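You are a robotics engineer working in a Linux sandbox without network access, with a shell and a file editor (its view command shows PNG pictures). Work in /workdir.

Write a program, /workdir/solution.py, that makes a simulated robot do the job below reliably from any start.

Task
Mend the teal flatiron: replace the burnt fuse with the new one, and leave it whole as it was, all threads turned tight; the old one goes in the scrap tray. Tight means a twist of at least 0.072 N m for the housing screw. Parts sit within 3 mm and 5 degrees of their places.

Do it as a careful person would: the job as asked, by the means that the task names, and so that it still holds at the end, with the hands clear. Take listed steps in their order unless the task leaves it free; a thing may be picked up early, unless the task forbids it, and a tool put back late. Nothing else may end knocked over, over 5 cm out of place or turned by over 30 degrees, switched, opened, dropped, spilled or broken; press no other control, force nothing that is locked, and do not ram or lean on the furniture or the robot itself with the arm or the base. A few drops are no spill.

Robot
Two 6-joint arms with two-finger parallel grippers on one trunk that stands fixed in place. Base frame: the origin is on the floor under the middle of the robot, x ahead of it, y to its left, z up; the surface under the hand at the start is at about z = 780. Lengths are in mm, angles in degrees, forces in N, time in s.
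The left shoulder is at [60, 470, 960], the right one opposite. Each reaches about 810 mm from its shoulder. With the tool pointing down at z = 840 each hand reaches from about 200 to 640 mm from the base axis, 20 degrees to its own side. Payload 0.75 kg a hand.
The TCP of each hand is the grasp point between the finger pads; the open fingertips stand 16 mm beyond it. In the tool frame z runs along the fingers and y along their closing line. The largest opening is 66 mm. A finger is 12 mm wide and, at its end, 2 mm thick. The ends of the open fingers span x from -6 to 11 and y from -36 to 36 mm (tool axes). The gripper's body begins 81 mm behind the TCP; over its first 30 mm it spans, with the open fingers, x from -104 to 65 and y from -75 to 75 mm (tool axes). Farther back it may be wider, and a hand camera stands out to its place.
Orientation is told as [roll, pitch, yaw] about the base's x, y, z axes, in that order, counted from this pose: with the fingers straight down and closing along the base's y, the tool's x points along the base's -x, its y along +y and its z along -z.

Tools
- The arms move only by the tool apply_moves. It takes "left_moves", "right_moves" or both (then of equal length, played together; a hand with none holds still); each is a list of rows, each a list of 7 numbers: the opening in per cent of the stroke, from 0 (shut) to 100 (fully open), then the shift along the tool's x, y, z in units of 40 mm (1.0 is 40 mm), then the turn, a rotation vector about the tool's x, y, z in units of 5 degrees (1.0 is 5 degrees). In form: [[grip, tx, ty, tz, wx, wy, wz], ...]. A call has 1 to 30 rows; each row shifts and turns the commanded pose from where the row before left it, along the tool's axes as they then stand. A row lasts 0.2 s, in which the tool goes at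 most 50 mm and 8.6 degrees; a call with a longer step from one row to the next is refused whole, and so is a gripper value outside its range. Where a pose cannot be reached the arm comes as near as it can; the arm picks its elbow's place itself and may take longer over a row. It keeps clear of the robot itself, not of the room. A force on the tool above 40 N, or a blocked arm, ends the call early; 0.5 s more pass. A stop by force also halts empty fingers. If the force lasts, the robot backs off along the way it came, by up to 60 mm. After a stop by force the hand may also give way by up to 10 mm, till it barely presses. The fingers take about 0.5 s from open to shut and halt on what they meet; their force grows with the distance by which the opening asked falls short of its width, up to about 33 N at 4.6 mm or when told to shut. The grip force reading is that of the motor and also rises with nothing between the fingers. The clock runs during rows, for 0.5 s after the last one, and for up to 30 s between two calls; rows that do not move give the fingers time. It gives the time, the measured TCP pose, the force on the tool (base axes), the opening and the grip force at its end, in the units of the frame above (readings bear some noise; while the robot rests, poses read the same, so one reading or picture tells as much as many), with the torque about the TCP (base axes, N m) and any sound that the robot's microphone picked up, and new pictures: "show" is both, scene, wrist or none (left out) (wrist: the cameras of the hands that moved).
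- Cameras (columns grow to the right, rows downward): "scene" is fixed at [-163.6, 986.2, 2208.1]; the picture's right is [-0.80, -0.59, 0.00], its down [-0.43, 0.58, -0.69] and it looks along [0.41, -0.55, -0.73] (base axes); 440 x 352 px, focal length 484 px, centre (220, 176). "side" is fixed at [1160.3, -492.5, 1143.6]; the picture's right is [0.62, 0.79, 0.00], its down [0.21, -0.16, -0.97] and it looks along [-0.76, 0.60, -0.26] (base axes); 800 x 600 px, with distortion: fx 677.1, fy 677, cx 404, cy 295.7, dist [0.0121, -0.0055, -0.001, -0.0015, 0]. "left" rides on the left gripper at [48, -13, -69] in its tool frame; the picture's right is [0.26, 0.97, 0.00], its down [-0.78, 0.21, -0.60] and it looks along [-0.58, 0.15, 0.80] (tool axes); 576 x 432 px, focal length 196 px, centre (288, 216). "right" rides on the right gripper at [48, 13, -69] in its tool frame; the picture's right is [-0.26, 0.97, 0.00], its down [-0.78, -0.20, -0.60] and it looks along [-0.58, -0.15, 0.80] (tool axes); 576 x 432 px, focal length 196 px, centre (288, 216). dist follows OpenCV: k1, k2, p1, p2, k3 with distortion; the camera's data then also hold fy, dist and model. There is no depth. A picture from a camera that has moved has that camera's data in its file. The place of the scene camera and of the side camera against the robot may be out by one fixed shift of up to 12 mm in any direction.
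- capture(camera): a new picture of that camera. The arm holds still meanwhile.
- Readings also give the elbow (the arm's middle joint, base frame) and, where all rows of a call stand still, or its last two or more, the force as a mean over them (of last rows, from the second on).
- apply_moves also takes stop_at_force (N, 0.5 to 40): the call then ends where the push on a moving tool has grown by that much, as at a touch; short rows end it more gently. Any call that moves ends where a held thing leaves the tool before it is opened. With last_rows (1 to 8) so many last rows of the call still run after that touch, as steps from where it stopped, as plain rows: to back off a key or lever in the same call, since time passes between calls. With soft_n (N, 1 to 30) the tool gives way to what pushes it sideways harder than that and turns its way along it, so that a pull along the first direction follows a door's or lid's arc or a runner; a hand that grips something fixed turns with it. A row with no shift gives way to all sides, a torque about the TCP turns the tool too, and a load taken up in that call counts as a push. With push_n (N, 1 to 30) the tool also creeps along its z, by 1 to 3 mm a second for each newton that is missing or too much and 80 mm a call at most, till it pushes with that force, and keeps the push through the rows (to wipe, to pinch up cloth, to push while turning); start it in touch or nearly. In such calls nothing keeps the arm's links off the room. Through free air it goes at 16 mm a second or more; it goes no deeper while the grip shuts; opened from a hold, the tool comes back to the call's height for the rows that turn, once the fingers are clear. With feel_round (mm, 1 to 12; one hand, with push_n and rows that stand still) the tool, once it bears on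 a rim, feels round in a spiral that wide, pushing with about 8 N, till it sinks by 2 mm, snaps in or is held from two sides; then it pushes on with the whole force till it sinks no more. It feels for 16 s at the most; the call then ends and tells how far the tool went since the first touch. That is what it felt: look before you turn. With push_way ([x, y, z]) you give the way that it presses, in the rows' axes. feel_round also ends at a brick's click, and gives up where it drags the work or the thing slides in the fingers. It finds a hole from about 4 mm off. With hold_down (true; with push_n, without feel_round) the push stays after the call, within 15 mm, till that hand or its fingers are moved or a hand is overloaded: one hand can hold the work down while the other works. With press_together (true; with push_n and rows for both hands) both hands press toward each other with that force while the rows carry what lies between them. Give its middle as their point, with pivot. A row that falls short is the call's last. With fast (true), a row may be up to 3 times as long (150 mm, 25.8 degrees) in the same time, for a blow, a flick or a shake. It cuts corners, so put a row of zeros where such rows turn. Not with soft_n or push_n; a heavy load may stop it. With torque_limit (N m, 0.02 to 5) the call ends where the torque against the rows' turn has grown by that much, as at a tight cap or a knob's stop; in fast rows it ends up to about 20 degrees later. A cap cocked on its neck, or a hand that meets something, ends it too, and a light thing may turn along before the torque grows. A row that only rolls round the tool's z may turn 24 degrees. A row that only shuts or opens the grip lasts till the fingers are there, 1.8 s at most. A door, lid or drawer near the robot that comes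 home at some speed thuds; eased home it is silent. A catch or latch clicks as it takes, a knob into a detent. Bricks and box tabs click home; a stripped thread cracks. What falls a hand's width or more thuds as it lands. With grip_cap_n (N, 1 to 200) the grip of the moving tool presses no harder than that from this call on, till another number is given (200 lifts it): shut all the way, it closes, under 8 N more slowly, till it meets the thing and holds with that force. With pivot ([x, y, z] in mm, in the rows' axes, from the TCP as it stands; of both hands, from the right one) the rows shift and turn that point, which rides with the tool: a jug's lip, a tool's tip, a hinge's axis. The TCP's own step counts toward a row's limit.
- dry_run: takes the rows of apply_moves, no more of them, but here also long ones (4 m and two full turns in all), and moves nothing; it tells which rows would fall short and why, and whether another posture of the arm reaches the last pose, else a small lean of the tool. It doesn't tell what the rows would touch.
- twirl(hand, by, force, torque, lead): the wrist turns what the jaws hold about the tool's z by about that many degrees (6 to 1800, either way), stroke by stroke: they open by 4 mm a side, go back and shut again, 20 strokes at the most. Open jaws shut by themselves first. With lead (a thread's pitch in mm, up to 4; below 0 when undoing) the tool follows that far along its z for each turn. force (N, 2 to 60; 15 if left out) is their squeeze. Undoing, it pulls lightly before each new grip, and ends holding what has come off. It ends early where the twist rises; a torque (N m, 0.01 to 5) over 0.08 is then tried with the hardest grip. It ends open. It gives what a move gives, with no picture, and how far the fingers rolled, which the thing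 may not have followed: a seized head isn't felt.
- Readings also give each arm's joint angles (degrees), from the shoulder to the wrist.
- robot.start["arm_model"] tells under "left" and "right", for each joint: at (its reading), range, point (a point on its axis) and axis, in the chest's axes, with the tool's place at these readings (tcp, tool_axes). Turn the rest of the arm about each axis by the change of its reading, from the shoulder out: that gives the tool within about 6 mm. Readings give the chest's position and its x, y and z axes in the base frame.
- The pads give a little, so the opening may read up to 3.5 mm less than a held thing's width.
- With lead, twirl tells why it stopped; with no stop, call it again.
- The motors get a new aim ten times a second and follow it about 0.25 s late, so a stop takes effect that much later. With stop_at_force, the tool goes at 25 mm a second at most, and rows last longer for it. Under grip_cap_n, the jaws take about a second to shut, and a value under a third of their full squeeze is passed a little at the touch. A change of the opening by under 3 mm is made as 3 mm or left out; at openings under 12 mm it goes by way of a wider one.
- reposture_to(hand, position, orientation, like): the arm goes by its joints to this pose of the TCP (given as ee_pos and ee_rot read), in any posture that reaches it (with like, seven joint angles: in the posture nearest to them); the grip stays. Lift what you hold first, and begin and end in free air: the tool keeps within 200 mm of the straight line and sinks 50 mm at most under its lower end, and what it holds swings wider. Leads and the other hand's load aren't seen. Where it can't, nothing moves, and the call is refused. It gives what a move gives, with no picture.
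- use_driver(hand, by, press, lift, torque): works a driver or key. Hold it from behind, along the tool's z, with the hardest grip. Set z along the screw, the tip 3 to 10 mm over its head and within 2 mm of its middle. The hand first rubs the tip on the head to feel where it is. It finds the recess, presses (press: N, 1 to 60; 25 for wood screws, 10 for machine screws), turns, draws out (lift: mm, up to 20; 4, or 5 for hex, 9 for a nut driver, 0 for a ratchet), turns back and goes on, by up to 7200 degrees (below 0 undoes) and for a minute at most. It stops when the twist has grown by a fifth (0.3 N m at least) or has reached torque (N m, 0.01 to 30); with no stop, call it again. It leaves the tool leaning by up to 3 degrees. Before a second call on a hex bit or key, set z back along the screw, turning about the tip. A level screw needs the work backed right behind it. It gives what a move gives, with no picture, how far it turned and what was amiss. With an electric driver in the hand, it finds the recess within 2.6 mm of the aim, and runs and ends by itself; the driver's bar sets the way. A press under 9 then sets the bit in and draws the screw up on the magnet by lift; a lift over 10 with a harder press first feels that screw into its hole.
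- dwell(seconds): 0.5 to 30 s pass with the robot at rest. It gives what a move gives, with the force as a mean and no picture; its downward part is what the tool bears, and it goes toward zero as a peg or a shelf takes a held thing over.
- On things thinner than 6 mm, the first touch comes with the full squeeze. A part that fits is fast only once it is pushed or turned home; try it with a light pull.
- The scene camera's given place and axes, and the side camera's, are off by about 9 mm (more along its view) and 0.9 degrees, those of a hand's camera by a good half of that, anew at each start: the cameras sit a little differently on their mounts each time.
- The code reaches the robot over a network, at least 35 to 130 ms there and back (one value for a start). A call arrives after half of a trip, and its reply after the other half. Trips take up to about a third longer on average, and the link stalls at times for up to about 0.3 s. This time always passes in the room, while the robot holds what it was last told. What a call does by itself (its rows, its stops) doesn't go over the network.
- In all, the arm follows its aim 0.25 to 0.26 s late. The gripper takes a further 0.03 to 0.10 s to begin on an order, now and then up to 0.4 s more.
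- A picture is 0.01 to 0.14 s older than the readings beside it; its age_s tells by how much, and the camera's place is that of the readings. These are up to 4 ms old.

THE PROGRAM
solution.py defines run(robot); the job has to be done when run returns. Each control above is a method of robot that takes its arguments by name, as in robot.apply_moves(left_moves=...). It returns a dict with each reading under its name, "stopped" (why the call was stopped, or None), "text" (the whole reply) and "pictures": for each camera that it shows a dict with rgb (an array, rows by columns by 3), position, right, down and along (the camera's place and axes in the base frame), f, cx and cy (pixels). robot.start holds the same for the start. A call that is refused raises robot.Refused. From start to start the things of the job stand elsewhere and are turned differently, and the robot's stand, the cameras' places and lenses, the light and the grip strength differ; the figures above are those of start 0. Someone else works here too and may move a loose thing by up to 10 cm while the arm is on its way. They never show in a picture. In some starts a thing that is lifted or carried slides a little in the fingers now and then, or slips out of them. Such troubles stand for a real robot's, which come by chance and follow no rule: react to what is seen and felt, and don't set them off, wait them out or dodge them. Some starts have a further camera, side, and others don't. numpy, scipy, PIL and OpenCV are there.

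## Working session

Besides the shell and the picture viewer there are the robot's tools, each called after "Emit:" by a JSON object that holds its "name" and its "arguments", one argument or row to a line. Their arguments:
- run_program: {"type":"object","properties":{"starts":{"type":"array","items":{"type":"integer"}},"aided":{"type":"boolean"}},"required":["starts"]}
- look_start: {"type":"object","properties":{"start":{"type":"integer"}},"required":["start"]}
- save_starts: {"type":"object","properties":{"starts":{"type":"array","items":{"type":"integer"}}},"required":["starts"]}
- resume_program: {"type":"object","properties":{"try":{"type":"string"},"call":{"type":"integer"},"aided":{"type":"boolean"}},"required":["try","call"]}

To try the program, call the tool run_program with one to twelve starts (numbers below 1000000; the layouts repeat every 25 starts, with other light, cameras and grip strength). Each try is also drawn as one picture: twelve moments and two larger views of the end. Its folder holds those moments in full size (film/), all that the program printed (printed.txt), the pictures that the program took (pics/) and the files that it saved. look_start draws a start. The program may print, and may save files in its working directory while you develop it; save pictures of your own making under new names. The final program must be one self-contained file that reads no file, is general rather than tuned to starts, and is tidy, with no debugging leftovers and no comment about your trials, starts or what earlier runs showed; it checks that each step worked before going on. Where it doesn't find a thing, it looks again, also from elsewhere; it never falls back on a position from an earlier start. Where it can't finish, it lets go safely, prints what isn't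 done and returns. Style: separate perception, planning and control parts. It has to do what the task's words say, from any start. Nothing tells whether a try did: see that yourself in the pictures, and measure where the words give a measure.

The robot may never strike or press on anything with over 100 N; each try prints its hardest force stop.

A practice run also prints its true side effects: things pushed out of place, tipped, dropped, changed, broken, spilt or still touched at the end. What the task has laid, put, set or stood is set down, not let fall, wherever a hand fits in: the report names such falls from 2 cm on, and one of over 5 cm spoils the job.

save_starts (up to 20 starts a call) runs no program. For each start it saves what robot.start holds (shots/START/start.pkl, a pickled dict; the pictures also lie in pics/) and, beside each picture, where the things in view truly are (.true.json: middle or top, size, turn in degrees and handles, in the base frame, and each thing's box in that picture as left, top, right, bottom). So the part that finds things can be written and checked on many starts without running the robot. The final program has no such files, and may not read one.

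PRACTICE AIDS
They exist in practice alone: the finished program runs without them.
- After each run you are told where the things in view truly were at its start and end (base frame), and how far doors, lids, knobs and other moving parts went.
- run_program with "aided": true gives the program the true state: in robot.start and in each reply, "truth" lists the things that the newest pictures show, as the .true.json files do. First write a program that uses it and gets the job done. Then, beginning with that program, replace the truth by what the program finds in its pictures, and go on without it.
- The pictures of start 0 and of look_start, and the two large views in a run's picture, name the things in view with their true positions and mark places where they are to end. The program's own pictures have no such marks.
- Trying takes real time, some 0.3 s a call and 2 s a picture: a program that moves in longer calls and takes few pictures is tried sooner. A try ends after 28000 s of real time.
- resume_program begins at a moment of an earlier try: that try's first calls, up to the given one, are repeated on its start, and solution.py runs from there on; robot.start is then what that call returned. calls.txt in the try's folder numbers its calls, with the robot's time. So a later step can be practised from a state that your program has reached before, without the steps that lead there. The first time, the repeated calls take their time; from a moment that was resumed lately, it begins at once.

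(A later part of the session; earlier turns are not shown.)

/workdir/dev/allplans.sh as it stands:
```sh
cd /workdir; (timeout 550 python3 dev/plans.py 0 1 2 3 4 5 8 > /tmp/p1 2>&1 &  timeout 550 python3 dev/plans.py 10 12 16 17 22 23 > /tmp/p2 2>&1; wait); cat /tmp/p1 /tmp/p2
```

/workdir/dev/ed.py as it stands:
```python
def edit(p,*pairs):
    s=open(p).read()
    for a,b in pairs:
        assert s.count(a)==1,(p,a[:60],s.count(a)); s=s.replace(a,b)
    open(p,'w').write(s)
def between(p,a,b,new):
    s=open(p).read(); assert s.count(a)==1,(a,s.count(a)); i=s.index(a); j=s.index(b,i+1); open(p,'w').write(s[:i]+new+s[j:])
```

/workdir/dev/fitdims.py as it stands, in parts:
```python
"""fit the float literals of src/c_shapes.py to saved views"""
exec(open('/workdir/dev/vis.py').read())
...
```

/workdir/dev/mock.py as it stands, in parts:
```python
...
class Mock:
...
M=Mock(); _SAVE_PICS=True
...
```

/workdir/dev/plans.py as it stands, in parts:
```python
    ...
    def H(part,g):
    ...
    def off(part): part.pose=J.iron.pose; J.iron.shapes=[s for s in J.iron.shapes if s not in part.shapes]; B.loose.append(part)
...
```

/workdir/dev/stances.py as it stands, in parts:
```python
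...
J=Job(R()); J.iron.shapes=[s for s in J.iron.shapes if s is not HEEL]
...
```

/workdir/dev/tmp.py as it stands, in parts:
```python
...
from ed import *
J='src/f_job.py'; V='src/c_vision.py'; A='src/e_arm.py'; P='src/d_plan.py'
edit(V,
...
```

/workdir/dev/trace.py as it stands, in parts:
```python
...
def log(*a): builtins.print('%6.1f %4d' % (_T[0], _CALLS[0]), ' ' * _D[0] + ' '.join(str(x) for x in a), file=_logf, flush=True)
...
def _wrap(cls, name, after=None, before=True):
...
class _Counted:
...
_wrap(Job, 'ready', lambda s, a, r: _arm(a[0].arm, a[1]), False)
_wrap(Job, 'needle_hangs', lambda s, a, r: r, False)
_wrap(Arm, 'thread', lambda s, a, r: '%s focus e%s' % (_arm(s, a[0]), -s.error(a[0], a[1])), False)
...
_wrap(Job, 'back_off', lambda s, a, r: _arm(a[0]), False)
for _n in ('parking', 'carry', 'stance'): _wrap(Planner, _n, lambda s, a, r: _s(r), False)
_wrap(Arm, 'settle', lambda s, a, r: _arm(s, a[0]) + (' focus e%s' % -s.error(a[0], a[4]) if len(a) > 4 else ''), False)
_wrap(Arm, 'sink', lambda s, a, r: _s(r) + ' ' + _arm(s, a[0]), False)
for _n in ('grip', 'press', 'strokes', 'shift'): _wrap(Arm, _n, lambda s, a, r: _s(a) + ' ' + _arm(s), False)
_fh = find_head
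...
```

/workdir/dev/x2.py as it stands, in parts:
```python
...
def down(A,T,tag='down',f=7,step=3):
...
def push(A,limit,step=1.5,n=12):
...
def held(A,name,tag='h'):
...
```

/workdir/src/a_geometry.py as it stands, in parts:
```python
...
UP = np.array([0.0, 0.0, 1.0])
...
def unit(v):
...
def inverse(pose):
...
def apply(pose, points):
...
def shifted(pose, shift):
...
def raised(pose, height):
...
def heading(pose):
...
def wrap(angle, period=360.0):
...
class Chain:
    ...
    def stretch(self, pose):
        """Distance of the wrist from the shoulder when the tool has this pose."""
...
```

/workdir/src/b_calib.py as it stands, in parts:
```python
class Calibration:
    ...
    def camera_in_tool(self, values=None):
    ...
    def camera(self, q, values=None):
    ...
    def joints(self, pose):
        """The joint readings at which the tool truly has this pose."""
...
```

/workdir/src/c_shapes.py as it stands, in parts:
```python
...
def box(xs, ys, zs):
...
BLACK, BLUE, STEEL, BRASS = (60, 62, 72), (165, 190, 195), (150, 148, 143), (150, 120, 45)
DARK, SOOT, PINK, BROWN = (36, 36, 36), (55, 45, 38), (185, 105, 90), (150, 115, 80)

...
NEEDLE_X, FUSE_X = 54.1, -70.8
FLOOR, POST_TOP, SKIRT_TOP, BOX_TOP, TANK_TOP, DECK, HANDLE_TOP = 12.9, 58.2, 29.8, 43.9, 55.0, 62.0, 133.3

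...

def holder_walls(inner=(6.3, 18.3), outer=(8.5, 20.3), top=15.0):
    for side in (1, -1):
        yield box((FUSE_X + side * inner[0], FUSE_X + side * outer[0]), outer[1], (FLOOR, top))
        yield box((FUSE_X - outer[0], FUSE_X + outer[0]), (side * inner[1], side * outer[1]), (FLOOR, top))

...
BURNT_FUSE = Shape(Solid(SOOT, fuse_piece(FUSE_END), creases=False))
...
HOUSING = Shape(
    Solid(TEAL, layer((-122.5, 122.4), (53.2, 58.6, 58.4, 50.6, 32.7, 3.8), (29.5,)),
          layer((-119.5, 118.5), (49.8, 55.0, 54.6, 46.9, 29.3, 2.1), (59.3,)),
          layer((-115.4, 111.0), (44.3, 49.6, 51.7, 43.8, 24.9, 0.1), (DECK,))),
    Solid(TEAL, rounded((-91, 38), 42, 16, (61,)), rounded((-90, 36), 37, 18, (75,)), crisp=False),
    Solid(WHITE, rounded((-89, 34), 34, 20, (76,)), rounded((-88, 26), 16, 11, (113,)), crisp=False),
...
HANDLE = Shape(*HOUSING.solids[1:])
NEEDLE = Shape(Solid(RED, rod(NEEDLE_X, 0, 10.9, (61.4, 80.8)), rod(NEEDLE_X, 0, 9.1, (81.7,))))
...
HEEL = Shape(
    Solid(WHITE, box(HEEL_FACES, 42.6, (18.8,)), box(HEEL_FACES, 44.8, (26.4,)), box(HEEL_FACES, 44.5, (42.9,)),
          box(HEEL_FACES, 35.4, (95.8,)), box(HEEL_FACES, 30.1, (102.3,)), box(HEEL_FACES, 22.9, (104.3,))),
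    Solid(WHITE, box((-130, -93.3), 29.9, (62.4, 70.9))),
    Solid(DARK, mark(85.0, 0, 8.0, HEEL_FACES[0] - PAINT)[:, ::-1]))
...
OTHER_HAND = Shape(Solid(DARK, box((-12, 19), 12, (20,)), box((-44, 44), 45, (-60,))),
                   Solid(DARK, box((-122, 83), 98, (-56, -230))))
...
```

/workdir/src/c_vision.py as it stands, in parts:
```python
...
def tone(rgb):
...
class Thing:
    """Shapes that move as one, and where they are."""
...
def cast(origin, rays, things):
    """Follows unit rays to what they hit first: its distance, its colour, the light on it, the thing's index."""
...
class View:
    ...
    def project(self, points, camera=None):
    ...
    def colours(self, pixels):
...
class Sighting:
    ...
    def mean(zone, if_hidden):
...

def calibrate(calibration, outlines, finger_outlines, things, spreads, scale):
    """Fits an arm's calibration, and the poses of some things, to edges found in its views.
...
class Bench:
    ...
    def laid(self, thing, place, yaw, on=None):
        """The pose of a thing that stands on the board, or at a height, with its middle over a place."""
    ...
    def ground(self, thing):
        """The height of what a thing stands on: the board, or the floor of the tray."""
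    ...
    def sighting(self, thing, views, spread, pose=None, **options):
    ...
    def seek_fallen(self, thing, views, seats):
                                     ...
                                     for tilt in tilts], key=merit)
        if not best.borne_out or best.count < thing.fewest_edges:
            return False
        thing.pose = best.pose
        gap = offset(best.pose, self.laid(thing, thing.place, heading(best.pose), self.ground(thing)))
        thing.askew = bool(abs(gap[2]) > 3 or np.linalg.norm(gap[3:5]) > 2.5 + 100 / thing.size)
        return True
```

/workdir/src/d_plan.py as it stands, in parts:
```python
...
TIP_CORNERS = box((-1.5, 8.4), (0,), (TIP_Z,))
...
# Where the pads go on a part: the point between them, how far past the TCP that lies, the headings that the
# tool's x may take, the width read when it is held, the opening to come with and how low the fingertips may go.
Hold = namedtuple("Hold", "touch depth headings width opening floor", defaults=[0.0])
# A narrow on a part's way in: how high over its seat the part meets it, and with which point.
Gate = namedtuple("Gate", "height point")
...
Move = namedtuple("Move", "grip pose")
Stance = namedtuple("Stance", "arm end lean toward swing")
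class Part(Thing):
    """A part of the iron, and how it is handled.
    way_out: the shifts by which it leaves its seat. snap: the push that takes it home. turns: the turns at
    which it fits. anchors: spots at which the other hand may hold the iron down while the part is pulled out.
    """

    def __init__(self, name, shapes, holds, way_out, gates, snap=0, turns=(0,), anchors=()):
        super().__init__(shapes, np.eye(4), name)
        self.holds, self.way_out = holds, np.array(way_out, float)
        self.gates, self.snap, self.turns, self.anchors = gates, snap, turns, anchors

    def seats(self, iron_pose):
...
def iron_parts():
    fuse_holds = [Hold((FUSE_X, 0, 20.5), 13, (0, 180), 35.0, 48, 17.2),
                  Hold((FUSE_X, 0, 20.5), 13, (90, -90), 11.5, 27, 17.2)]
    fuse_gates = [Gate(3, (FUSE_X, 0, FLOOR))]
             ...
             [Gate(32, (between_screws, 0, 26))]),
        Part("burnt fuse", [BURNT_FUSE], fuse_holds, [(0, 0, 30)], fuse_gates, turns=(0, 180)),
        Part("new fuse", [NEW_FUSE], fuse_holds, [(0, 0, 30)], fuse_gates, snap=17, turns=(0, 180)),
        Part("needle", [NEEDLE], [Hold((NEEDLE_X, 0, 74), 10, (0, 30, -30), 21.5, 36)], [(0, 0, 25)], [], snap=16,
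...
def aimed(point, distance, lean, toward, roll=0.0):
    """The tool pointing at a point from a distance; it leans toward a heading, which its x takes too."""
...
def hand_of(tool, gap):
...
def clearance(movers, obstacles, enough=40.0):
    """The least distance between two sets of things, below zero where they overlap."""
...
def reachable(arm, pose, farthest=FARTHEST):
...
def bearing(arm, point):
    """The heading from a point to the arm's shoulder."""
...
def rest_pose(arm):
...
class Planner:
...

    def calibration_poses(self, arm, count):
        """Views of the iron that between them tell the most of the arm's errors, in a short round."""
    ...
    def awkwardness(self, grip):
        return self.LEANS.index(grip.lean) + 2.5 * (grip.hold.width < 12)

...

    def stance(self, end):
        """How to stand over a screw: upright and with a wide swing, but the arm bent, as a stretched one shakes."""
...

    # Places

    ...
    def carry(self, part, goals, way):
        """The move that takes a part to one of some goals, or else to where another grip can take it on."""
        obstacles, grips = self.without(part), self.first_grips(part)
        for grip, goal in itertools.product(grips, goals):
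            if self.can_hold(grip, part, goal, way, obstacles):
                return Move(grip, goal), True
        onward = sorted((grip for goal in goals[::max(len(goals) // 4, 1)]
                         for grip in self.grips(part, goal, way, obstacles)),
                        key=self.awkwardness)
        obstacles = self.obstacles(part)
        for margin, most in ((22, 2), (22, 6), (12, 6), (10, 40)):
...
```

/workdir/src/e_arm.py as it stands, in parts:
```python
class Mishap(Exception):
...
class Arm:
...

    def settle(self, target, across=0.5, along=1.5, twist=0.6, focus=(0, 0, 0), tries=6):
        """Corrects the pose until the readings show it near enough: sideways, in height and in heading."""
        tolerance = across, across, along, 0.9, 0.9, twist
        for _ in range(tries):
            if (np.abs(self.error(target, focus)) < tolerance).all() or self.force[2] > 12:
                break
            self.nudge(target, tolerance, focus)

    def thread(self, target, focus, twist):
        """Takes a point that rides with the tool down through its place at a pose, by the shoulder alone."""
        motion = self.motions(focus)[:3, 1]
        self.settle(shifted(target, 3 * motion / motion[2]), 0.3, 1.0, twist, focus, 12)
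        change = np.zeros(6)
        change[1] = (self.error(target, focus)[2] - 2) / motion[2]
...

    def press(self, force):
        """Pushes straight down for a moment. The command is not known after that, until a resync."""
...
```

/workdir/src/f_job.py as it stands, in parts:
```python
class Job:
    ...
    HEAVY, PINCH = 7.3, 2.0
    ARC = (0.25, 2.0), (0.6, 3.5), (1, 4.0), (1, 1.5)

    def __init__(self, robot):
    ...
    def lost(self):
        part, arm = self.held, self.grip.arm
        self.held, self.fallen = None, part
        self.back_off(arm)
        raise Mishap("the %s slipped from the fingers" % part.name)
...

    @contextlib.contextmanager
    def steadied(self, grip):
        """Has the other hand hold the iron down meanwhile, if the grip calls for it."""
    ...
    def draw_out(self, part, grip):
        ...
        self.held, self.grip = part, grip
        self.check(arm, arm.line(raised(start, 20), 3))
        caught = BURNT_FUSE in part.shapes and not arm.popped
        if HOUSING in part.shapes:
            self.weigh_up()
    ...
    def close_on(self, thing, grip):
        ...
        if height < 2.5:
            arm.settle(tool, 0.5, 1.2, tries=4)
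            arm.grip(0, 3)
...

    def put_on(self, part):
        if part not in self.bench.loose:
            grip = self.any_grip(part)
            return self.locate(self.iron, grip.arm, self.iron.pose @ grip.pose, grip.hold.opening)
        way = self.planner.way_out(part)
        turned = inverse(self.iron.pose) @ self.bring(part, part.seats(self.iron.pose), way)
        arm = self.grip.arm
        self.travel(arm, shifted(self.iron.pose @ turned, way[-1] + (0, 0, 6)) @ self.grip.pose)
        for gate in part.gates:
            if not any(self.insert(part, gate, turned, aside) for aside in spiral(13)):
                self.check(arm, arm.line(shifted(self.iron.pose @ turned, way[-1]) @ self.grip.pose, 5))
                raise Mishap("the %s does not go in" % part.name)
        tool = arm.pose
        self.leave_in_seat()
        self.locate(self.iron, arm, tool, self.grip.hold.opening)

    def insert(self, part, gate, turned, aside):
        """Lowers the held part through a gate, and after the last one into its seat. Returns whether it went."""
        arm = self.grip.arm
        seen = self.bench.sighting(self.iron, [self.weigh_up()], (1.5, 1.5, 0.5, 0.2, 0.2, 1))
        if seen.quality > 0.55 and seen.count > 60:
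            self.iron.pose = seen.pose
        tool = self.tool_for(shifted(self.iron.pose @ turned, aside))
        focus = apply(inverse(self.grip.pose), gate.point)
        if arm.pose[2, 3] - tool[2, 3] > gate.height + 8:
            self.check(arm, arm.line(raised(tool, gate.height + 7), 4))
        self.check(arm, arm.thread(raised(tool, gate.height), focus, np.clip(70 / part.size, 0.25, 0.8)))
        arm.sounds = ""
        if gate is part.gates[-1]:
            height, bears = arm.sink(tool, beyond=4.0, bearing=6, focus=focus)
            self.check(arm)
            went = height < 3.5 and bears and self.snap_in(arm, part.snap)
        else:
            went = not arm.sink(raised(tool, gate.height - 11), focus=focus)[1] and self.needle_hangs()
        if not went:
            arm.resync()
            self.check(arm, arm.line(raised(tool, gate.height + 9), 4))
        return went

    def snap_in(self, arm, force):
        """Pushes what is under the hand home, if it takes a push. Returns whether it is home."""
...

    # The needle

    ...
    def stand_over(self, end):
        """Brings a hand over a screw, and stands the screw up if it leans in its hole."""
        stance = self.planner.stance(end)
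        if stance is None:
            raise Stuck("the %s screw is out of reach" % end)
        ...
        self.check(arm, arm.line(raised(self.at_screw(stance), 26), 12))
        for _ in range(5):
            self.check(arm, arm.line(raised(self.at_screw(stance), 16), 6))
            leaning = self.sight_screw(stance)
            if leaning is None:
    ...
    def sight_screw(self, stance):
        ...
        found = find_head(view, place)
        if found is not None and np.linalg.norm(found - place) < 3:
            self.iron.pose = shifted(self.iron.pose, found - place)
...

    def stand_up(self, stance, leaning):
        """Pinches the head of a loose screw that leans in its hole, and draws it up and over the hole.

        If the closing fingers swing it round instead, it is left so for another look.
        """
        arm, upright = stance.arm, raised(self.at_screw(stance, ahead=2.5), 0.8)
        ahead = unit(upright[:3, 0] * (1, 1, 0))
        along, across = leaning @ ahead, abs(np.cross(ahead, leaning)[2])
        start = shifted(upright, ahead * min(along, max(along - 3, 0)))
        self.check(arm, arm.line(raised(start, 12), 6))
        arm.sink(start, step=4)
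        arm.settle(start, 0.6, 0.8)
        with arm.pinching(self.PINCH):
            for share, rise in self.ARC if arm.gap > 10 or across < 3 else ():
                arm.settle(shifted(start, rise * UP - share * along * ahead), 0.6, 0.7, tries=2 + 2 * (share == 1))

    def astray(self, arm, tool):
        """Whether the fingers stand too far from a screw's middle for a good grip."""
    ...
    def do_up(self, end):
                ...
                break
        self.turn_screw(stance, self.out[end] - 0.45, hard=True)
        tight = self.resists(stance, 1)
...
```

```bash
cd /workdir; cat > /tmp/ed1.py <<'EOF'
import sys; sys.path.insert(0,'dev')
from ed import *
# --- arm
between('src/e_arm.py','    def settle(self','    def thread(','''    def settle(self, target, across=0.5, along=1.5, twist=0.6, focus=(0, 0, 0), tries=6):
        """Corrects the pose until the readings show it near enough: sideways, in height and in heading.

        The longer that takes, the more is let pass, so that it ends on one of the better tries.
        """
        tolerance = np.array([across, across, along, 0.9, 0.9, twist])
        for tried in range(3 * tries):
            slack = max(0.5 + tried / tries, 1)
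            if (np.abs(self.error(target, focus)) < tolerance * slack).all() or self.force[2] > 12:
                break
            self.nudge(target, tolerance, focus)

''')
# --- vision
edit('src/c_vision.py',('''def calibrate(calibration, outlines''','''def find_knob(view, place):
    """How far over a place the needle's wide red knob begins, as seen from the side; or None."""
    step = 0.5
    axis = np.arange(-20, 24, step)
    aside = unit(np.cross(UP, place - view.eye))
    tones = tone(view.colours(view.project(place + axis[:, None, None] * UP + axis[:, None] * aside)))
    red = tones[..., 0] - tones[..., 1:].mean(-1) > 0.45
    wide = np.flatnonzero(red.sum(1) * step > 15)
    return axis[wide[0]] if len(wide) else None


def calibrate(calibration, outlines'''),
('''        if not best.borne_out or best.count < thing.fewest_edges:
            return False
        thing.pose = best.pose
''','''        if not best.borne_out or best.count < thing.fewest_edges:
            return False
        thing.pose = best.pose
        for height in (self.ground(thing), self.board.pose[2, 3] + thing.foot):
            level = self.sighting(thing, views, self.LYING, self.laid(thing, thing.place, heading(best.pose), height))
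            if level.quality > 0.85 * best.quality:
                best = level
                break
        thing.pose = best.pose
'''))
# --- planner
edit('src/d_plan.py',
('''# tool's x may take, the width read when it is held, the opening to come with and how low the fingertips may go.
Hold = namedtuple("Hold", "touch depth headings width opening floor", defaults=[0.0])
''','''# tool's x may take, the width read when it is held, the opening to come with, how low the fingertips may go
# and whether it serves to push the part home.
Hold = namedtuple("Hold", "touch depth headings width opening floor firm", defaults=[0.0, True])
'''),
('''    it fits. anchors: spots at which the other hand may hold the iron down while the part is pulled out.
'''.replace('    it fits','    which it fits'),'''    which it fits. anchors: spots at which the other hand may hold the iron down while the part is pulled out.
    latched: it counts as free only once its catch was heard to let go.
'''),
('snap=0, turns=(0,), anchors=()):','snap=0, turns=(0,), anchors=(), latched=False):'),
('self.gates, self.snap, self.turns, self.anchors = gates, snap, turns, anchors','self.gates, self.snap, self.turns, self.anchors, self.latched = gates, snap, turns, anchors, latched'),
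('35.0, 48, 17.2),','35.0, 48, 18.0),'),('11.5, 27, 17.2)]','11.5, 27, 18.0, firm=False)]'),
('fuse_gates, turns=(0, 180)),\n        Part("new','fuse_gates, turns=(0, 180), latched=True),\n        Part("new'),
('2.5 * (grip.hold.width < 12)','2.5 * (not grip.hold.firm)'),
('''        obstacles, grips = self.without(part), self.first_grips(part)
        for grip, goal in itertools.product(grips, goals):
            if self.can_hold(grip, part, goal, way, obstacles):
                return Move(grip, goal), True
        onward = sorted((grip for goal in goals[::max(len(goals) // 4, 1)]
                         for grip in self.grips(part, goal, way, obstacles)),
                        key=self.awkwardness)
''','''        def serves(grip):
            return grip.hold.firm or not part.snap

        obstacles, grips = self.without(part), self.first_grips(part)
        for grip, goal in itertools.product(filter(serves, grips), goals):
            if self.can_hold(grip, part, goal, way, obstacles):
                return Move(grip, goal), True
        onward = sorted((grip for goal in goals[::max(len(goals) // 4, 1)]
                         for grip in self.grips(part, goal, way, obstacles) if serves(grip)), key=self.awkwardness)
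'''),
('''    def calibration_poses(self''','''    def side_view(self, arm, housing, grip):
        """A pose from which an arm sees the needle's knob in the housing that the other one holds, or None."""
        point = apply(housing.pose, (NEEDLE_X, 0, DECK))
        spots = point + box((-10, 10), 10, (3,))
        busy = self.overhead() + [Thing([OTHER_HAND], raised(grip.arm.pose, rise)) for rise in (-40, 0, 40)]
        screens = [Thing([HANDLE], housing.pose)] + hand_of(grip.arm.pose, grip.hold.width)
        for distance, lean, aside in itertools.product((130, 190, 260), (55, 45), (0, 25, -25, 50, -50, 75, -75)):
            pose = aimed(point, distance, lean, bearing(arm, point) + aside)
            if reachable(arm, pose, 585) and clearance([Thing([OTHER_HAND], pose)], busy) > 15:
                eye = arm.calibration.camera(arm.calibration.joints(pose))[:3, 3]
                if (cast(eye, unit(spots - eye), screens)[0] > np.linalg.norm(spots - eye, axis=1)).all():
                    return pose
        return None

    def calibration_poses(self'''))
between('src/d_plan.py','    def stance(self, end)','    # Places','''    def can_stand(self, stance, opening):
        iron = self.bench.iron
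        obstacles = self.obstacles(iron) + [Thing([HANDLE, NEEDLE], iron.pose)]
        return all(reachable(stance.arm, raised(pose, 15)) and clearance(hand_of(pose, opening), obstacles, 10) > 4.3
                   for pose in (stance_pose(stance, iron.pose, side * stance.swing) for side in (1, -1, 0)))

    def stances(self, end, arms, swings):
        for arm, lean, swing, aside in itertools.product(arms, range(16, 45, 2), swings, range(-50, 51, 10)):
            yield Stance(arm, end, lean, aside + 180 * (end == "rear"), min(swing, 30 - 0.4 * lean))

    def strain(self, stance):
        """A cost for stretching the arm, which then shakes."""
        return 0.02 * max(stance.arm.calibration.stretch(stance_pose(stance, self.bench.iron.pose)) - 540, 0) ** 2

    def turning_stance(self, end):
        """How to stand over a screw to turn it: upright, in line with the iron and with a wide swing; or None."""
        def cost(stance):
            return stance.lean - 0.9 * stance.swing + 0.05 * abs(wrap(2 * stance.toward)) + self.strain(stance)

        options = sorted(self.stances(end, self.arms, (22.5, 18, 14)), key=cost)
        return next((stance for stance in options if self.can_stand(stance, 14)), None)

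    def pinching_stance(self, start, leaning, opening):
        """A stance near another one, in which the fingers close as nearly as they can the way a screw leans."""
        def cost(stance):
            closing = stance_pose(stance, self.bench.iron.pose)[:3, 1]
            return stance.lean + self.strain(stance) - 100 * abs(closing @ unit(leaning))

        options = sorted(self.stances(start.end, [start.arm], (0,)), key=cost)
        return next((stance for stance in options if self.can_stand(stance, opening)), start)

''')
# --- job
edit('src/f_job.py',
('''    ARC = (0.25, 2.0), (0.6, 3.5), (1, 4.0), (1, 1.5)
''',''),
('''        self.check(arm, arm.line(raised(start, 20), 3))
        caught = BURNT_FUSE in part.shapes and not arm.popped
''','''        for height in (1.5, 3, 4.5, 6, 8, 10) if HOUSING in part.shapes else ():
            arm.settle(raised(start, height), 0.6, 1.0, tries=2)
        stopped = arm.line(raised(start, 20), 3)
        caught = part.latched = part.latched and not arm.popped
        self.check(arm, stopped)
'''),
('arm.settle(tool, 0.5, 1.2, tries=4)','arm.settle(tool, 0.5, 0.8 if hold.floor else 1.2, tries=4)'),
('''        part, arm = self.held, self.grip.arm
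        self.travel(arm, within_reach''','''        part, arm = self.held, self.grip.arm
        self.use(arm)
        self.travel(arm, within_reach'''),
('''        stance = self.planner.stance(end)
''','''        stance = self.planner.turning_stance(end)
'''),
('''        for _ in range(5):
            self.check(arm, arm.line(raised(self.at_screw(stance), 16), 6))
            leaning''','''        for _ in range(7):
            self.check(arm, arm.line(raised(self.at_screw(stance), 16), 6))
            arm.grip(self.WIDE_OPENING, 1)
            leaning'''),
('np.linalg.norm(found - place) < 3:','np.linalg.norm(found - place) < 2.5:'),
('self.out[end] - 0.45, hard=True','self.out[end] - 0.9, hard=True'))
between('src/f_job.py','    def stand_up(self','    def astray(','''    def stand_up(self, stance, leaning):
        """Pinches the head of a loose screw that leans in its hole, which brings it nearer to upright."""
        arm = stance.arm
        arm.opening = min(2 * np.linalg.norm(leaning) + 13, self.WIDE_OPENING)
        upright = raised(self.at_screw(self.planner.pinching_stance(stance, leaning, arm.opening), ahead=2.5), 0.8)
        ahead = unit(upright[:3, 0] * (1, 1, 0))
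        along = leaning @ ahead
        tool = shifted(upright, ahead * (along - np.clip(along, 0, 3)))
        self.check(arm, arm.line(raised(tool, 15), 6))
        arm.settle(raised(tool, 15), 0.8, 3, tries=2)
        arm.sink(tool, step=4)
        arm.settle(tool, 0.6, 0.8, tries=4)
        arm.pinch(self.PINCH)
        self.back_off(arm, 15)

''')
between('src/e_arm.py','    @contextlib.contextmanager\n    def pinching','    def press(','''    def pinch(self, force):
        """Shuts the fingers with a small force, and opens them as before."""
        opening, self.opening = self.opening, 0.0
        self.play([], 10, grip_cap_n=force)
        self.opening = opening
        self.play([], 4, grip_cap_n=200)

''')
between('src/f_job.py','    def put_on(self','    # The needle','''    def put_on(self, part):
        if part not in self.bench.loose:
            grip = self.any_grip(part)
            return self.locate(self.iron, grip.arm, self.iron.pose @ grip.pose, grip.hold.opening)
        way = self.planner.way_out(part)
        turned = inverse(self.iron.pose) @ self.bring(part, part.seats(self.iron.pose), way)
        arm = self.grip.arm
        self.travel(arm, shifted(self.iron.pose @ turned, way[-1] + (0, 0, 6)) @ self.grip.pose)
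        try:
            for gate in part.gates:
                if not any(self.insert(part, gate, turned, aside) for aside in spiral(13)):
                    raise Mishap("the %s does not go in" % part.name)
        except Mishap:
            if self.held:
                self.check(arm, arm.line(raised(arm.pose, self.iron.pose[2, 3] + way[-1, 2] - part.pose[2, 3]), 5))
                self.let_go()
                self.locate(self.iron, arm, self.iron.pose @ turned @ self.grip.pose, arm.STROKE)
            raise
        tool = arm.pose
        self.leave_in_seat()
        self.locate(self.iron, arm, tool, self.grip.hold.opening)

    def take_aim(self, turned):
        """Measures the held part and the iron in one view. Returns the tool's pose that seats the part."""
        view = self.weigh_up()
        for scale, reaches in ((1, (8, 5, 3, 2)), (4, (18, 12, 8, 5, 3, 2))):
            spread = np.multiply((1.5, 1.5, 0.5, 0.2, 0.2, 1), (scale, scale, 1, 1, 1, scale))
            seen = self.bench.sighting(self.iron, [view], spread, reaches=reaches)
            if seen.quality > 0.55 and seen.count > 60:
                self.iron.pose = seen.pose
                break
        if apply(self.grip.pose, TIP_CORNERS)[:, 2].min() < self.grip.hold.floor - 2.5:
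            raise Mishap("the fingertips stand out too far beside the %s" % self.held.name)
        return self.tool_for(self.iron.pose @ turned)

    def insert(self, part, gate, turned, aside):
        """Lowers the held part through a gate, and after the last one into its seat. Returns whether it went."""
        arm = self.grip.arm
        tool = shifted(self.take_aim(turned), aside)
        focus = apply(inverse(self.grip.pose), gate.point)
        if arm.pose[2, 3] - tool[2, 3] > gate.height + 8:
            self.check(arm, arm.line(raised(tool, gate.height + 7), 4))
        self.check(arm, arm.thread(raised(tool, gate.height), focus, np.clip(70 / part.size, 0.25, 0.8)))
        arm.sounds = ""
        if gate is not part.gates[-1]:
            went = self.needle_enters(raised(tool, gate.height - 13), focus)
        else:
            if HOUSING in part.shapes and self.stir(raised(tool, 2.8), focus):
                tool = self.take_aim(turned)
                arm.settle(raised(tool, 2.8), 0.4, 0.8, 0.3, focus)
            height, bears = arm.sink(tool, beyond=4.0, bearing=6, focus=focus)
            self.check(arm)
            went = height < 3.5 and bears and self.snap_in(arm, part.snap)
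        if not went:
            arm.resync()
            self.check(arm, arm.line(raised(tool, gate.height + 9), 4))
        return went

    def snap_in(self, arm, force):
        """Pushes what is under the hand home, if it takes a push. Returns whether it is home."""
        for more in (0, 6, 12) if force else ():
            if "snap" not in arm.sounds:
                arm.press(force + more)
        return not force or "snap" in arm.sounds

    def stir(self, tool, focus):
        """Circles with the housing just over its seat, which draws a screw off its post's rim and into the post.

        Returns whether the housing got so far down.
        """
        arm = self.grip.arm
        if arm.sink(tool, step=2, focus=focus)[1]:
            return False
        for angle, radius in enumerate(np.linspace(3.0, 1.8, 12)):
            arm.settle(shifted(tool, radius * np.array([np.cos(angle), np.sin(angle), 0])), 0.6, 0.8, 0.4, focus, 2)
        return True

    def needle_enters(self, tool, focus):
        """Lowers the housing while the other hand looks on. Returns whether the needle goes down with it."""
        def knob():
            self.check(arm)
            return find_knob(other.view(), apply(self.held.pose, (NEEDLE_X, 0, DECK)))

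        arm = self.grip.arm
        other = next(other for other in self.arms if other is not arm)
        pose = None if other in self.at_work else self.planner.side_view(other, self.held, self.grip)
        if pose is not None:
            self.at_work.append(other)
            with contextlib.suppress(Mishap):
                self.travel(other, pose)
        before = knob()
        if arm.sink(tool, focus=focus)[1]:
            return False
        after = knob()
        return before is None or after is not None and after - before < 5

''')
EOF
python3 /tmp/ed1.py && grep -n "planner.stance\|\.stance(" -r src dev/trace.py dev/plans.py dev/stances.py dev/mock.py; grep -n "def wrap" -A3 src/a_geometry.py; cat dev/plans.py
```

```text
dev/plans.py:23:            for e in SCREWS: s=Pn.stance(e); out.append(e+' '+(s and '%s l%d t%d s%.0f%s'%(s.arm.side[0].upper(),s.lean,s.toward,s.swing,V(s.arm,stance_pose(s,J.iron.pose),28)) or 'NONE'))
dev/stances.py:8:        t=time.time(); s=J.planner.stance(e); p=stance_pose(s,J.iron.pose)
69:def wrap(angle, period=360.0):
70-    return (angle + period / 2) % period - period / 2
71-
72-
"""planner only: python3 dev/plans.py starts... -> v/plans.png"""
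import sys,os
os.environ['OMP_NUM_THREADS']='1'; os.environ['OPENBLAS_NUM_THREADS']='1'
starts=[int(a) for a in sys.argv[1:]]; src=open('/workdir/dev/mock.py').read().split('M=Mock()')[0]; ims=[]
for n in starts:
    sys.argv=['',str(n)]; exec(src); M=Mock(); J=_J[0]=Job(_Counted(M)); B=J.bench; Pn=J.planner; t0=time.time()
    J.iron.pose=B.board.pose=M.iron.copy(); J.tray.pose=M.tray.pose; heel,housing,tank,skirt,old,new,needle=J.parts.values(); new.pose=M.parts['new fuse'].pose
    B.loose=[J.tray,new]; B.map.bare[:]=True; B.map.bare[[0,-1]]=B.map.bare[:,[0,-1]]=True
    for t in [J.iron,*B.loose,*M.extra]: B.map.bare&=~B.map.covered(t,6)
    out=[]; seq=[heel,housing,tank,skirt]; G=lambda g:'%s%d%s'%(g.arm.side[0].upper(),g.lean,'s' if g.hold.width<12 else '')
    V=lambda arm,T,o:'' if Pn.vantage(arm,J.iron,T,o) is not None else '!VANT'
    def H(part,g):
        if not part.anchors or part in B.loose: return V(g.arm,(part if part in B.loose else J.iron).pose@g.pose,g.hold.opening)
        if not g.helper: return '(NOHOLD)'
        p=g.helper[0],J.iron.pose@g.helper[1]
        o='(x%.0f l%.0f%s)'%(apply(inverse(J.iron.pose)@p[1],(0,0,TIP_Z))[0],np.degrees(np.arccos(-p[1][2,2])),V(p[0],p[1],20))
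        B.hands=[Thing([OTHER_HAND],p[1])]; o+=V(g.arm,J.iron.pose@g.pose,g.hold.opening); B.hands=[]; return o
    def off(part): part.pose=J.iron.pose; J.iron.shapes=[s for s in J.iron.shapes if s not in part.shapes]; B.loose.append(part)
    for k,part in enumerate(seq):
        if k==1:
            g=[next(Pn.steadied_first(needle,Pn.first_grips(needle)))]; out.append('needle '+(G(g[0])+H(needle,g[0]) if g else 'NONE'))
            J.iron.shapes=[LOOSE_NEEDLE if s is NEEDLE else s for s in J.iron.shapes if s not in HEADS.values()]; housing.shapes=[HOUSING,LOOSE_NEEDLE]
            for e in SCREWS: s=Pn.stance(e); out.append(e+' '+(s and '%s l%d t%d s%.0f%s'%(s.arm.side[0].upper(),s.lean,s.toward,s.swing,V(s.arm,stance_pose(s,J.iron.pose),28)) or 'NONE'))
        m=Pn.parking(seq[k:],[old,new])
        if not m: out.append(part.name+' NONE'); break
        out.append(part.name[:4]+' '+G(m.grip)+H(part,m.grip)); off(part); part.pose=m.pose
    else:
        floor=J.tray.pose[2,3]+TRAY_FLOOR
        for part,goals,way in((old,[B.laid(old,J.tray.place,heading(J.tray.pose)+y,floor) for y in range(0,360,30)],Pn.LIFT),(new,new.seats(J.iron.pose),Pn.way_out(new))):
            o=part.name[:3]
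            for _ in range(3):
                m,direct=Pn.carry(part,goals,way)
                if not m: o+=' NONE'; break
                o+=' '+G(m.grip)+H(part,m.grip)
                if part not in B.loose: off(part)
                if not(direct and part is new): part.pose=m.pose
                if direct: break
            out.append(o)
    print(n,M.iron[:2,3].astype(int),' | '.join(out),'%.0fs'%(time.time()-t0),flush=True)
    im=np.full((150,300,3),255,np.uint8)
    for t in [B.board,*B.others(),*M.extra]:
        c=apply(inverse(M.iron)@t.pose,t.corners)[:,:2]; h=cv2.convexHull(np.int32(np.c_[150-c[:,0]/3,100+c[:,1]/3])); col=t.solids[0].colour[::-1]; cv2.fillPoly(im,[h],col)
    cv2.putText(im,'%d %s'%(n,M.iron[:2,3].astype(int)),(5,14),0,.45,(0,0,0)); ims.append(im)
ims+=[ims[0]*0]*(-len(ims)%4); cv2.imwrite('/workdir/v/plans%d.png'%starts[0],np.vstack([np.hstack(ims[i:i+4]) for i in range(0,len(ims),4)]))
```

```bash
cd /workdir; cat > /tmp/ed2.py <<'EOF'
import sys; sys.path.insert(0,'dev')
from ed import *
edit('src/c_shapes.py',('def holder_walls(inner=(6.3, 18.3), outer=(8.5, 20.3), top=15.0):','def holder_walls(inner=(6.3, 18.3), outer=(8.5, 20.3)):'),
('outer[1], (FLOOR, top))','outer[1], (FLOOR, HOLDER_TOP))'),('side * outer[1]), (FLOOR, top))','side * outer[1]), (FLOOR, HOLDER_TOP))'),
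('FLOOR, POST_TOP, SKIRT_TOP, BOX_TOP, TANK_TOP, DECK, HANDLE_TOP = 12.9, 58.2, 29.8, 43.9, 55.0, 62.0, 133.3','FLOOR, HOLDER_TOP, POST_TOP, SKIRT_TOP, TANK_TOP, DECK, HANDLE_TOP = 12.9, 15.0, 58.2, 29.8, 55.0, 62.0, 133.3\nBOX_TOP = 43.9'),
('DARK, SOOT, PINK, BROWN = (36, 36, 36), (55, 45, 38), (185, 105, 90), (150, 115, 80)','DARK, SOOT, PINK = (36, 36, 36), (55, 45, 38), (185, 105, 90)'))
edit('src/f_job.py',
('arm.line(raised(arm.pose, self.iron.pose[2, 3] + way[-1, 2] - part.pose[2, 3]), 5))','arm.line(shifted(self.iron.pose @ turned, way[-1]) @ self.grip.pose, 5))'),
('''        if apply(self.grip.pose, TIP_CORNERS)[:, 2].min() < self.grip.hold.floor - 2.5:
            raise Mishap("the fingertips stand out too far beside the %s" % self.held.name)
''','''        if apply(self.grip.pose, TIP_CORNERS)[:, 2].min() < HOLDER_TOP + 0.5:
            self.held.holds = [hold._replace(floor=hold.floor + 0.7) for hold in self.held.holds]
            raise Mishap("the fingertips would meet the holder before the %s is home" % self.held.name)
'''))
between('src/f_job.py','    def needle_enters(self','    # The needle','''    def onlooker(self):
        """Brings the free hand to where it sees the needle in the held housing. Returns its arm, or None."""
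        other = next(arm for arm in self.arms if arm is not self.grip.arm)
        if other not in self.at_work:
            pose = self.planner.side_view(other, self.held, self.grip)
            if pose is None or self.planner.route(other, pose) is None:
                return None
            self.at_work.append(other)
            self.travel(other, pose)
        return other

    def needle_enters(self, tool, focus):
        """Lowers the housing while the other hand looks on. Returns whether the needle goes down with it."""
        def knob():
            self.check(arm)
            return other and find_knob(other.view(), apply(self.held.pose, (NEEDLE_X, 0, DECK)))

        arm, other = self.grip.arm, self.onlooker()
        before = knob()
        if arm.sink(tool, focus=focus)[1]:
            return False
        after = knob()
        return before is None or after is not None and after - before < 5

''')
edit('dev/plans.py',('Pn.stance(e)','Pn.turning_stance(e)'),
("        out.append(part.name[:4]+' '+G(m.grip)+H(part,m.grip)); off(part); part.pose=m.pose\n","""        out.append(part.name[:4]+' '+G(m.grip)+H(part,m.grip)); off(part)
        if part is housing:
            part.pose=raised(J.iron.pose,39); a=m.grip.arm; q0=a.q; a.q=a.calibration.joints(part.pose@m.grip.pose); o=next(x for x in J.arms if x is not a); o.q=o.calibration.joints(rest_pose(o)); o.doubt=0
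            p=Pn.side_view(o,part,m.grip); pt=apply(part.pose,(NEEDLE_X,0,DECK))
            out.append('WATCH '+('NONE' if p is None else 'd%.0f hd%.0f %s'%(np.linalg.norm(p[:3,3]-pt),heading(p),'' if Pn.route(o,p) is not None else 'NOROUTE'))); a.q=q0
        part.pose=m.pose
"""))
edit('dev/stances.py',('planner.stance(e)','planner.turning_stance(e)'))
edit('dev/trace.py',("_wrap(Job, 'needle_hangs', lambda s, a, r: r, False)","_wrap(Job, 'needle_enters', lambda s, a, r: r, False); _wrap(Job, 'stir', lambda s, a, r: r)\n_fk = find_knob\ndef find_knob(view, place):\n    r = _fk(view, place); log('knob', r); return r"),
("('parking', 'carry', 'stance')","('parking', 'carry', 'turning_stance', 'pinching_stance', 'side_view')"),
("('grip', 'press', 'strokes', 'shift')","('grip', 'press', 'strokes', 'pinch')"))
EOF
python3 /tmp/ed2.py; grep -n BROWN -r src; bash dev/build.sh dev/trace.py; time bash dev/allplans.sh
```

```text
2470 solution.py
Traceback (most recent call last):
  File "/workdir/dev/plans.py", line 6, in <module>
    sys.argv=['',str(n)]; exec(src); M=Mock(); J=_J[0]=Job(_Counted(M)); B=J.bench; Pn=J.planner; t0=time.time()
                                       ~~~~^^
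  File "<string>", line 25, in __init__
NameError: name 'BROWN' is not defined
Traceback (most recent call last):
  File "/workdir/dev/plans.py", line 6, in <module>
    sys.argv=['',str(n)]; exec(src); M=Mock(); J=_J[0]=Job(_Counted(M)); B=J.bench; Pn=J.planner; t0=time.time()
                                       ~~~~^^
  File "<string>", line 25, in __init__
NameError: name 'BROWN' is not defined
real	0m1.225s
user	0m1.776s
sys	0m0.252s
```

```bash
cd /workdir; sed -i 's/BROWN/(150,115,80)/' dev/mock.py; time bash dev/allplans.sh | cut -c1-260
```

```text
0 [455  33] heel R0(x-25 l50) | needle L8(x-45 l62) | rear R l16 t180 s22 | nose L l16 t0 s22 | hous L20 | WATCH d190 hd-175  | tank L14 | skir L14 | bur R0 | new R0 10s
1 [405 -17] heel R0(x-6 l38) | needle L8(x-45 l62) | rear R l16 t180 s22 | nose L l16 t0 s22 | hous L20 | WATCH d190 hd-174  | tank L8 | skir L14 | bur R0 | new R14 15s
2 [355 -17] heel R0(x-45 l62) | needle L8(x-45 l62) | rear R l16 t180 s22 | nose L l16 t0 s22 | hous L14 | WATCH d190 hd-170  | tank L0 | skir L8 | bur R0 | new R0 17s
3 [455  84] heel R0(x-6 l38) | needle L8(x-45 l62) | rear R l18 t170 s22 | nose L l16 t0 s22 | hous L8 | WATCH NONE | tank L0 | skir L0 | bur R14 | new L20 9s
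4 [405  33] heel R0(x-6 l38) | needle L8(x-45 l62) | rear R l16 t180 s22 | nose L l16 t0 s22 | hous L8 | WATCH d190 hd-172  | tank L0 | skir L0 | bur R0 | new R20 14s
5 [355 133] heel R0(x-6 l38) | needle L8(x-45 l62) | rear R l16 t180 s22 | nose L l16 t0 s22 | hous L0 | WATCH NONE | tank L0 | skir L0 | bur R8 | new L14 7s
8 [505 133] heel R32(x-5 l50) | needle L8(x-45 l62) | rear R l36 t160 s16 | nose L l16 t0 s22 | hous L8 | WATCH NONE | tank L0 | skir L0 | bur L38s R14 | new L8 24s
10 [355  33] heel R0(x-6 l38) | needle L8(x-45 l62) | rear R l16 t180 s22 | nose L l16 t0 s22 | hous L0 | WATCH d260 hd-168  | tank L0 | skir L0 | bur R0 | new R0 10s
12 [405 133] heel R8(x-45 l62) | needle L8(x-45 l62) | rear R l20 t180 s22 | nose L l16 t0 s22 | hous L0 | WATCH NONE | tank L0 | skir L0 | bur R20 | new L0 9s
16 [405  83] heel R0(x-25 l50) | needle L8(x-45 l62) | rear R l16 t180 s22 | nose L l16 t0 s22 | hous L0 | WATCH d260 hd-170  | tank L0 | skir L0 | bur R8 | new R8 11s
17 [455 133] heel L32(NOHOLD) | needle L8(x-45 l62) | rear R l28 t170 s19 | nose L l16 t0 s22 | hous L0 | WATCH NONE | tank L0 | skir L0 | bur R32 | new R32 8s
22 [505 183] heel L26(NOHOLD) | needle L14(x-44 l62) | rear R l44 t130 s12 | nose L l16 t0 s22 | hous L0 | WATCH NONE | tank L0 | skir L0 | bur L32 R26s | new L0 12s
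23 [355  84] heel R0(x-6 l38) | needle L8(x-45 l62) | rear R l16 t180 s22 | nose L l16 t0 s22 | hous L0 | WATCH d260 hd-166  | tank L0 | skir L0 | bur R0 | new L14 9s
real	1m37.784s
user	2m28.101s
sys	0m1.338s
```

```bash
cd /workdir; cat > dev/t_sv.py <<'EOF'
import sys,os
os.environ['OMP_NUM_THREADS']='1'
starts=[int(a) for a in sys.argv[1:]]; src=open('/workdir/dev/mock.py').read().split('M=Mock()')[0]
for n in starts:
    sys.argv=['',str(n)]; exec(src); M=Mock(); J=_J[0]=Job(_Counted(M)); B=J.bench; Pn=J.planner
    J.iron.pose=B.board.pose=M.iron.copy(); heel,housing,tank,skirt,old,new,needle=J.parts.values()
    J.iron.shapes=[s for s in J.iron.shapes if s is not HEEL]; grip=Pn.first_grips(housing)[0]
    housing.pose=raised(J.iron.pose,39); a=grip.arm; a.q=a.calibration.joints(housing.pose@grip.pose); arm=next(x for x in J.arms if x is not a)
    point = apply(housing.pose, (NEEDLE_X, 0, DECK)); spots = point + box((-10, 10), 10, (3,))
    busy = Pn.overhead() + [Thing([OTHER_HAND], raised(grip.arm.pose, rise)) for rise in (-40, 0, 40)]
    screens = [Thing([HANDLE], housing.pose)] + hand_of(grip.arm.pose, grip.hold.width)
    print(n, point, arm.chain.low, arm.chain.high)
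    for lean in (65,55,45,30):
      for distance in (130,190,260,330):
        o=''
        for aside in (0,-15,-30,-45,-60):
            pose = aimed(point, distance, lean, bearing(arm, point) + aside); eye = (pose@arm.calibration.camera_in_tool(arm.calibration.values))[:3,3]
            st=arm.calibration.stretch(pose)
            o+=' | %3.0f %s %3.0f v%d'%(st,'R' if reachable(arm,pose,585) else '-',clearance([Thing([OTHER_HAND], pose)], busy),(cast(eye, unit(spots - eye), screens)[0] > np.linalg.norm(spots - eye, axis=1)).sum())
        print(lean,distance,o)
EOF
python3 dev/t_sv.py 5 22
```

```text
5 [355.  187.1 893. ] [-175. -104.    2. -175. -105. -175.] [175.  70. 178. 175. 126. 175.]
65 130  | 428 - -77 v0 | 444 R -67 v1 | 490 R -54 v2 | 556 R -23 v3 | 631 -   7 v4
65 190  | 380 - -36 v0 | 402 R -32 v1 | 461 R -16 v2 | 542 R  28 v3 | 631 -  40 v4
65 260  | 329 -  -5 v0 | 359 R  16 v1 | 434 R  31 v2 | 533 R  40 v3 | 639 -  40 v4
65 330  | 287 -  40 v0 | 325 R  40 v1 | 418 R  40 v2 | 534 R  40 v3 | 654 -  40 v4
55 130  | 466 - -86 v0 | 480 R -84 v1 | 519 R -80 v2 | 576 R -55 v4 | 642 - -26 v4
55 190  | 430 - -66 v1 | 448 R -57 v2 | 497 R -45 v2 | 566 R  -9 v4 | 644 -  21 v4
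55 260  | 396 R -22 v1 | 419 R -17 v2 | 479 R  -1 v2 | 562 R  29 v4 | 654 -  40 v4
55 330  | 372 R  20 v1 | 399 R  23 v2 | 471 R  38 v2 | 567 R  40 v4 | 671 -  40 v4
45 130  | 515 R -86 v1 | 526 R -73 v2 | 557 R -83 v3 | 603 - -81 v4 | 658 - -63 v4
45 190  | 491 R -87 v1 | 505 R -71 v2 | 543 R -71 v3 | 598 - -50 v4 | 663 - -21 v4
45 260  | 472 R -58 v1 | 489 R -50 v2 | 534 R -31 v3 | 600 -  -4 v4 | 676 -  29 v4
45 330  | 463 R  -6 v1 | 482 R   1 v2 | 535 R  11 v3 | 610 -  40 v4 | 696 -  40 v4
30 130  | 597 - -85 v1 | 604 - -80 v3 | 623 - -86 v4 | 653 - -85 v4 | 689 - -87 v4
30 190  | 591 - -85 v0 | 599 - -87 v2 | 622 - -81 v4 | 657 - -79 v4 | 700 - -69 v4
30 260  | 592 - -76 v0 | 601 - -66 v0 | 628 - -49 v4 | 669 - -34 v4 | 718 - -24 v4
30 330  | 601 - -51 v0 | 611 - -23 v0 | 642 -   4 v2 | 688 -  22 v4 | 743 -  34 v4
22 [505.  237.1 893. ] [-175. -104.    2. -175. -105. -175.] [175.  70. 178. 175. 126. 175.]
65 130  | 541 - -76 v0 | 557 R -63 v1 | 600 - -40 v3 | 663 -  -5 v4 | 737 -   8 v4
65 190  | 492 - -35 v0 | 512 R -23 v2 | 567 R   8 v3 | 644 -  39 v4 | 733 -  40 v4
65 260  | 438 -   5 v1 | 464 R  21 v2 | 534 R  40 v3 | 629 -  40 v4 | 735 -  40 v4
65 330  | 388 -  40 v1 | 422 R  40 v2 | 508 R  40 v3 | 621 -  40 v4 | 743 -  40 v4
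55 130  | 578 R -84 v1 | 592 - -84 v2 | 628 - -70 v3 | 683 - -39 v4 | 748 - -15 v4
55 190  | 539 R -62 v1 | 556 R -52 v2 | 602 - -27 v3 | 669 -   9 v4 | 747 -  24 v4
55 260  | 499 R -20 v1 | 520 R -11 v2 | 578 R  18 v3 | 658 -  40 v4 | 751 -  40 v4
55 330  | 466 R  21 v1 | 492 R  29 v2 | 561 R  40 v3 | 656 -  40 v4 | 762 -  40 v4
45 130  | 625 - -80 v1 | 635 - -79 v2 | 665 - -83 v4 | 710 - -73 v4 | 765 - -51 v4
45 190  | 597 - -80 v1 | 610 - -71 v2 | 647 - -66 v4 | 701 - -34 v4 | 766 - -10 v4
45 260  | 572 R -57 v1 | 588 - -28 v3 | 632 - -21 v4 | 697 -  14 v4 | 774 -  28 v4
45 330  | 554 R  -2 v1 | 573 R   8 v3 | 625 -  25 v4 | 700 -  40 v4 | 787 -  40 v4
30 130  | 705 - -85 v0 | 712 - -83 v3 | 731 - -87 v4 | 760 - -87 v4 | 797 - -86 v4
30 190  | 695 - -84 v0 | 703 - -80 v3 | 726 - -81 v4 | 761 - -73 v4 | 804 - -64 v4
30 260  | 690 - -72 v0 | 700 - -56 v2 | 727 - -40 v4 | 767 - -29 v4 | 818 - -20 v4
30 330  | 692 - -36 v0 | 703 -  -8 v2 | 734 -  13 v4 | 780 -  28 v4 | 837 -  40 v4
```

```bash
cd /workdir; python3 -c "
import cv2,numpy as np
a=cv2.imread('start0/pics/000_scene.png'); b=cv2.imread('start0/pics/000_side.png'); a=cv2.resize(a,(750,600)); cv2.imwrite('v/m.png',np.hstack([a,b]))"; sed -n 1,43p src/b_calib.py
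```

```text
class Calibration:
    """Maps an arm's joint readings to the true poses of its tool and camera.

    Values: joint offsets (6), sag of four joints under gravity (4), shift (3) and tilt (2) of the
    arm's foot, shift (3) and turn (3) of the camera on its mount.
    """

    SPREAD = np.array([2.0] * 3 + [2.5] * 3 + [0.4] * 4 + [7.0] * 3 + [0.7] * 2 + [4.0] * 3 + [0.4] * 3)

    def __init__(self, chain, mount):
        self.chain = chain
        self.mount = mount
        self.values = np.zeros(len(self.SPREAD))

    def _errors(self, q, values):
        errors = values[:6].copy()
        errors[1:5] += values[6:10] * self.chain.forward(q, True)[1][2, 1:5] / np.radians(500.0)
        return errors

    def _foot(self, values):
        pivot = self.chain.shoulder
        return frame(pivot + values[10:13], turn([values[13], values[14], 0])) @ frame(-pivot)

    def camera_in_tool(self, values=None):
        values = self.values if values is None else values
        return frame(values[15:18], turn(values[18:21])) @ self.mount

    def tool(self, q, values=None):
        values = self.values if values is None else values
        return self._foot(values) @ self.chain.forward(q + self._errors(q, values))

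    def camera(self, q, values=None):
        return self.tool(q, values) @ self.camera_in_tool(values)

    def stretch(self, pose):
        return self.chain.stretch(inverse(self._foot(self.values)) @ pose)

    def joints(self, pose):
        """The joint readings at which the tool truly has this pose."""
        true = self.chain.solve(inverse(self._foot(self.values)) @ pose)
        return true - self._errors(true - self.values[:6], self.values)
```

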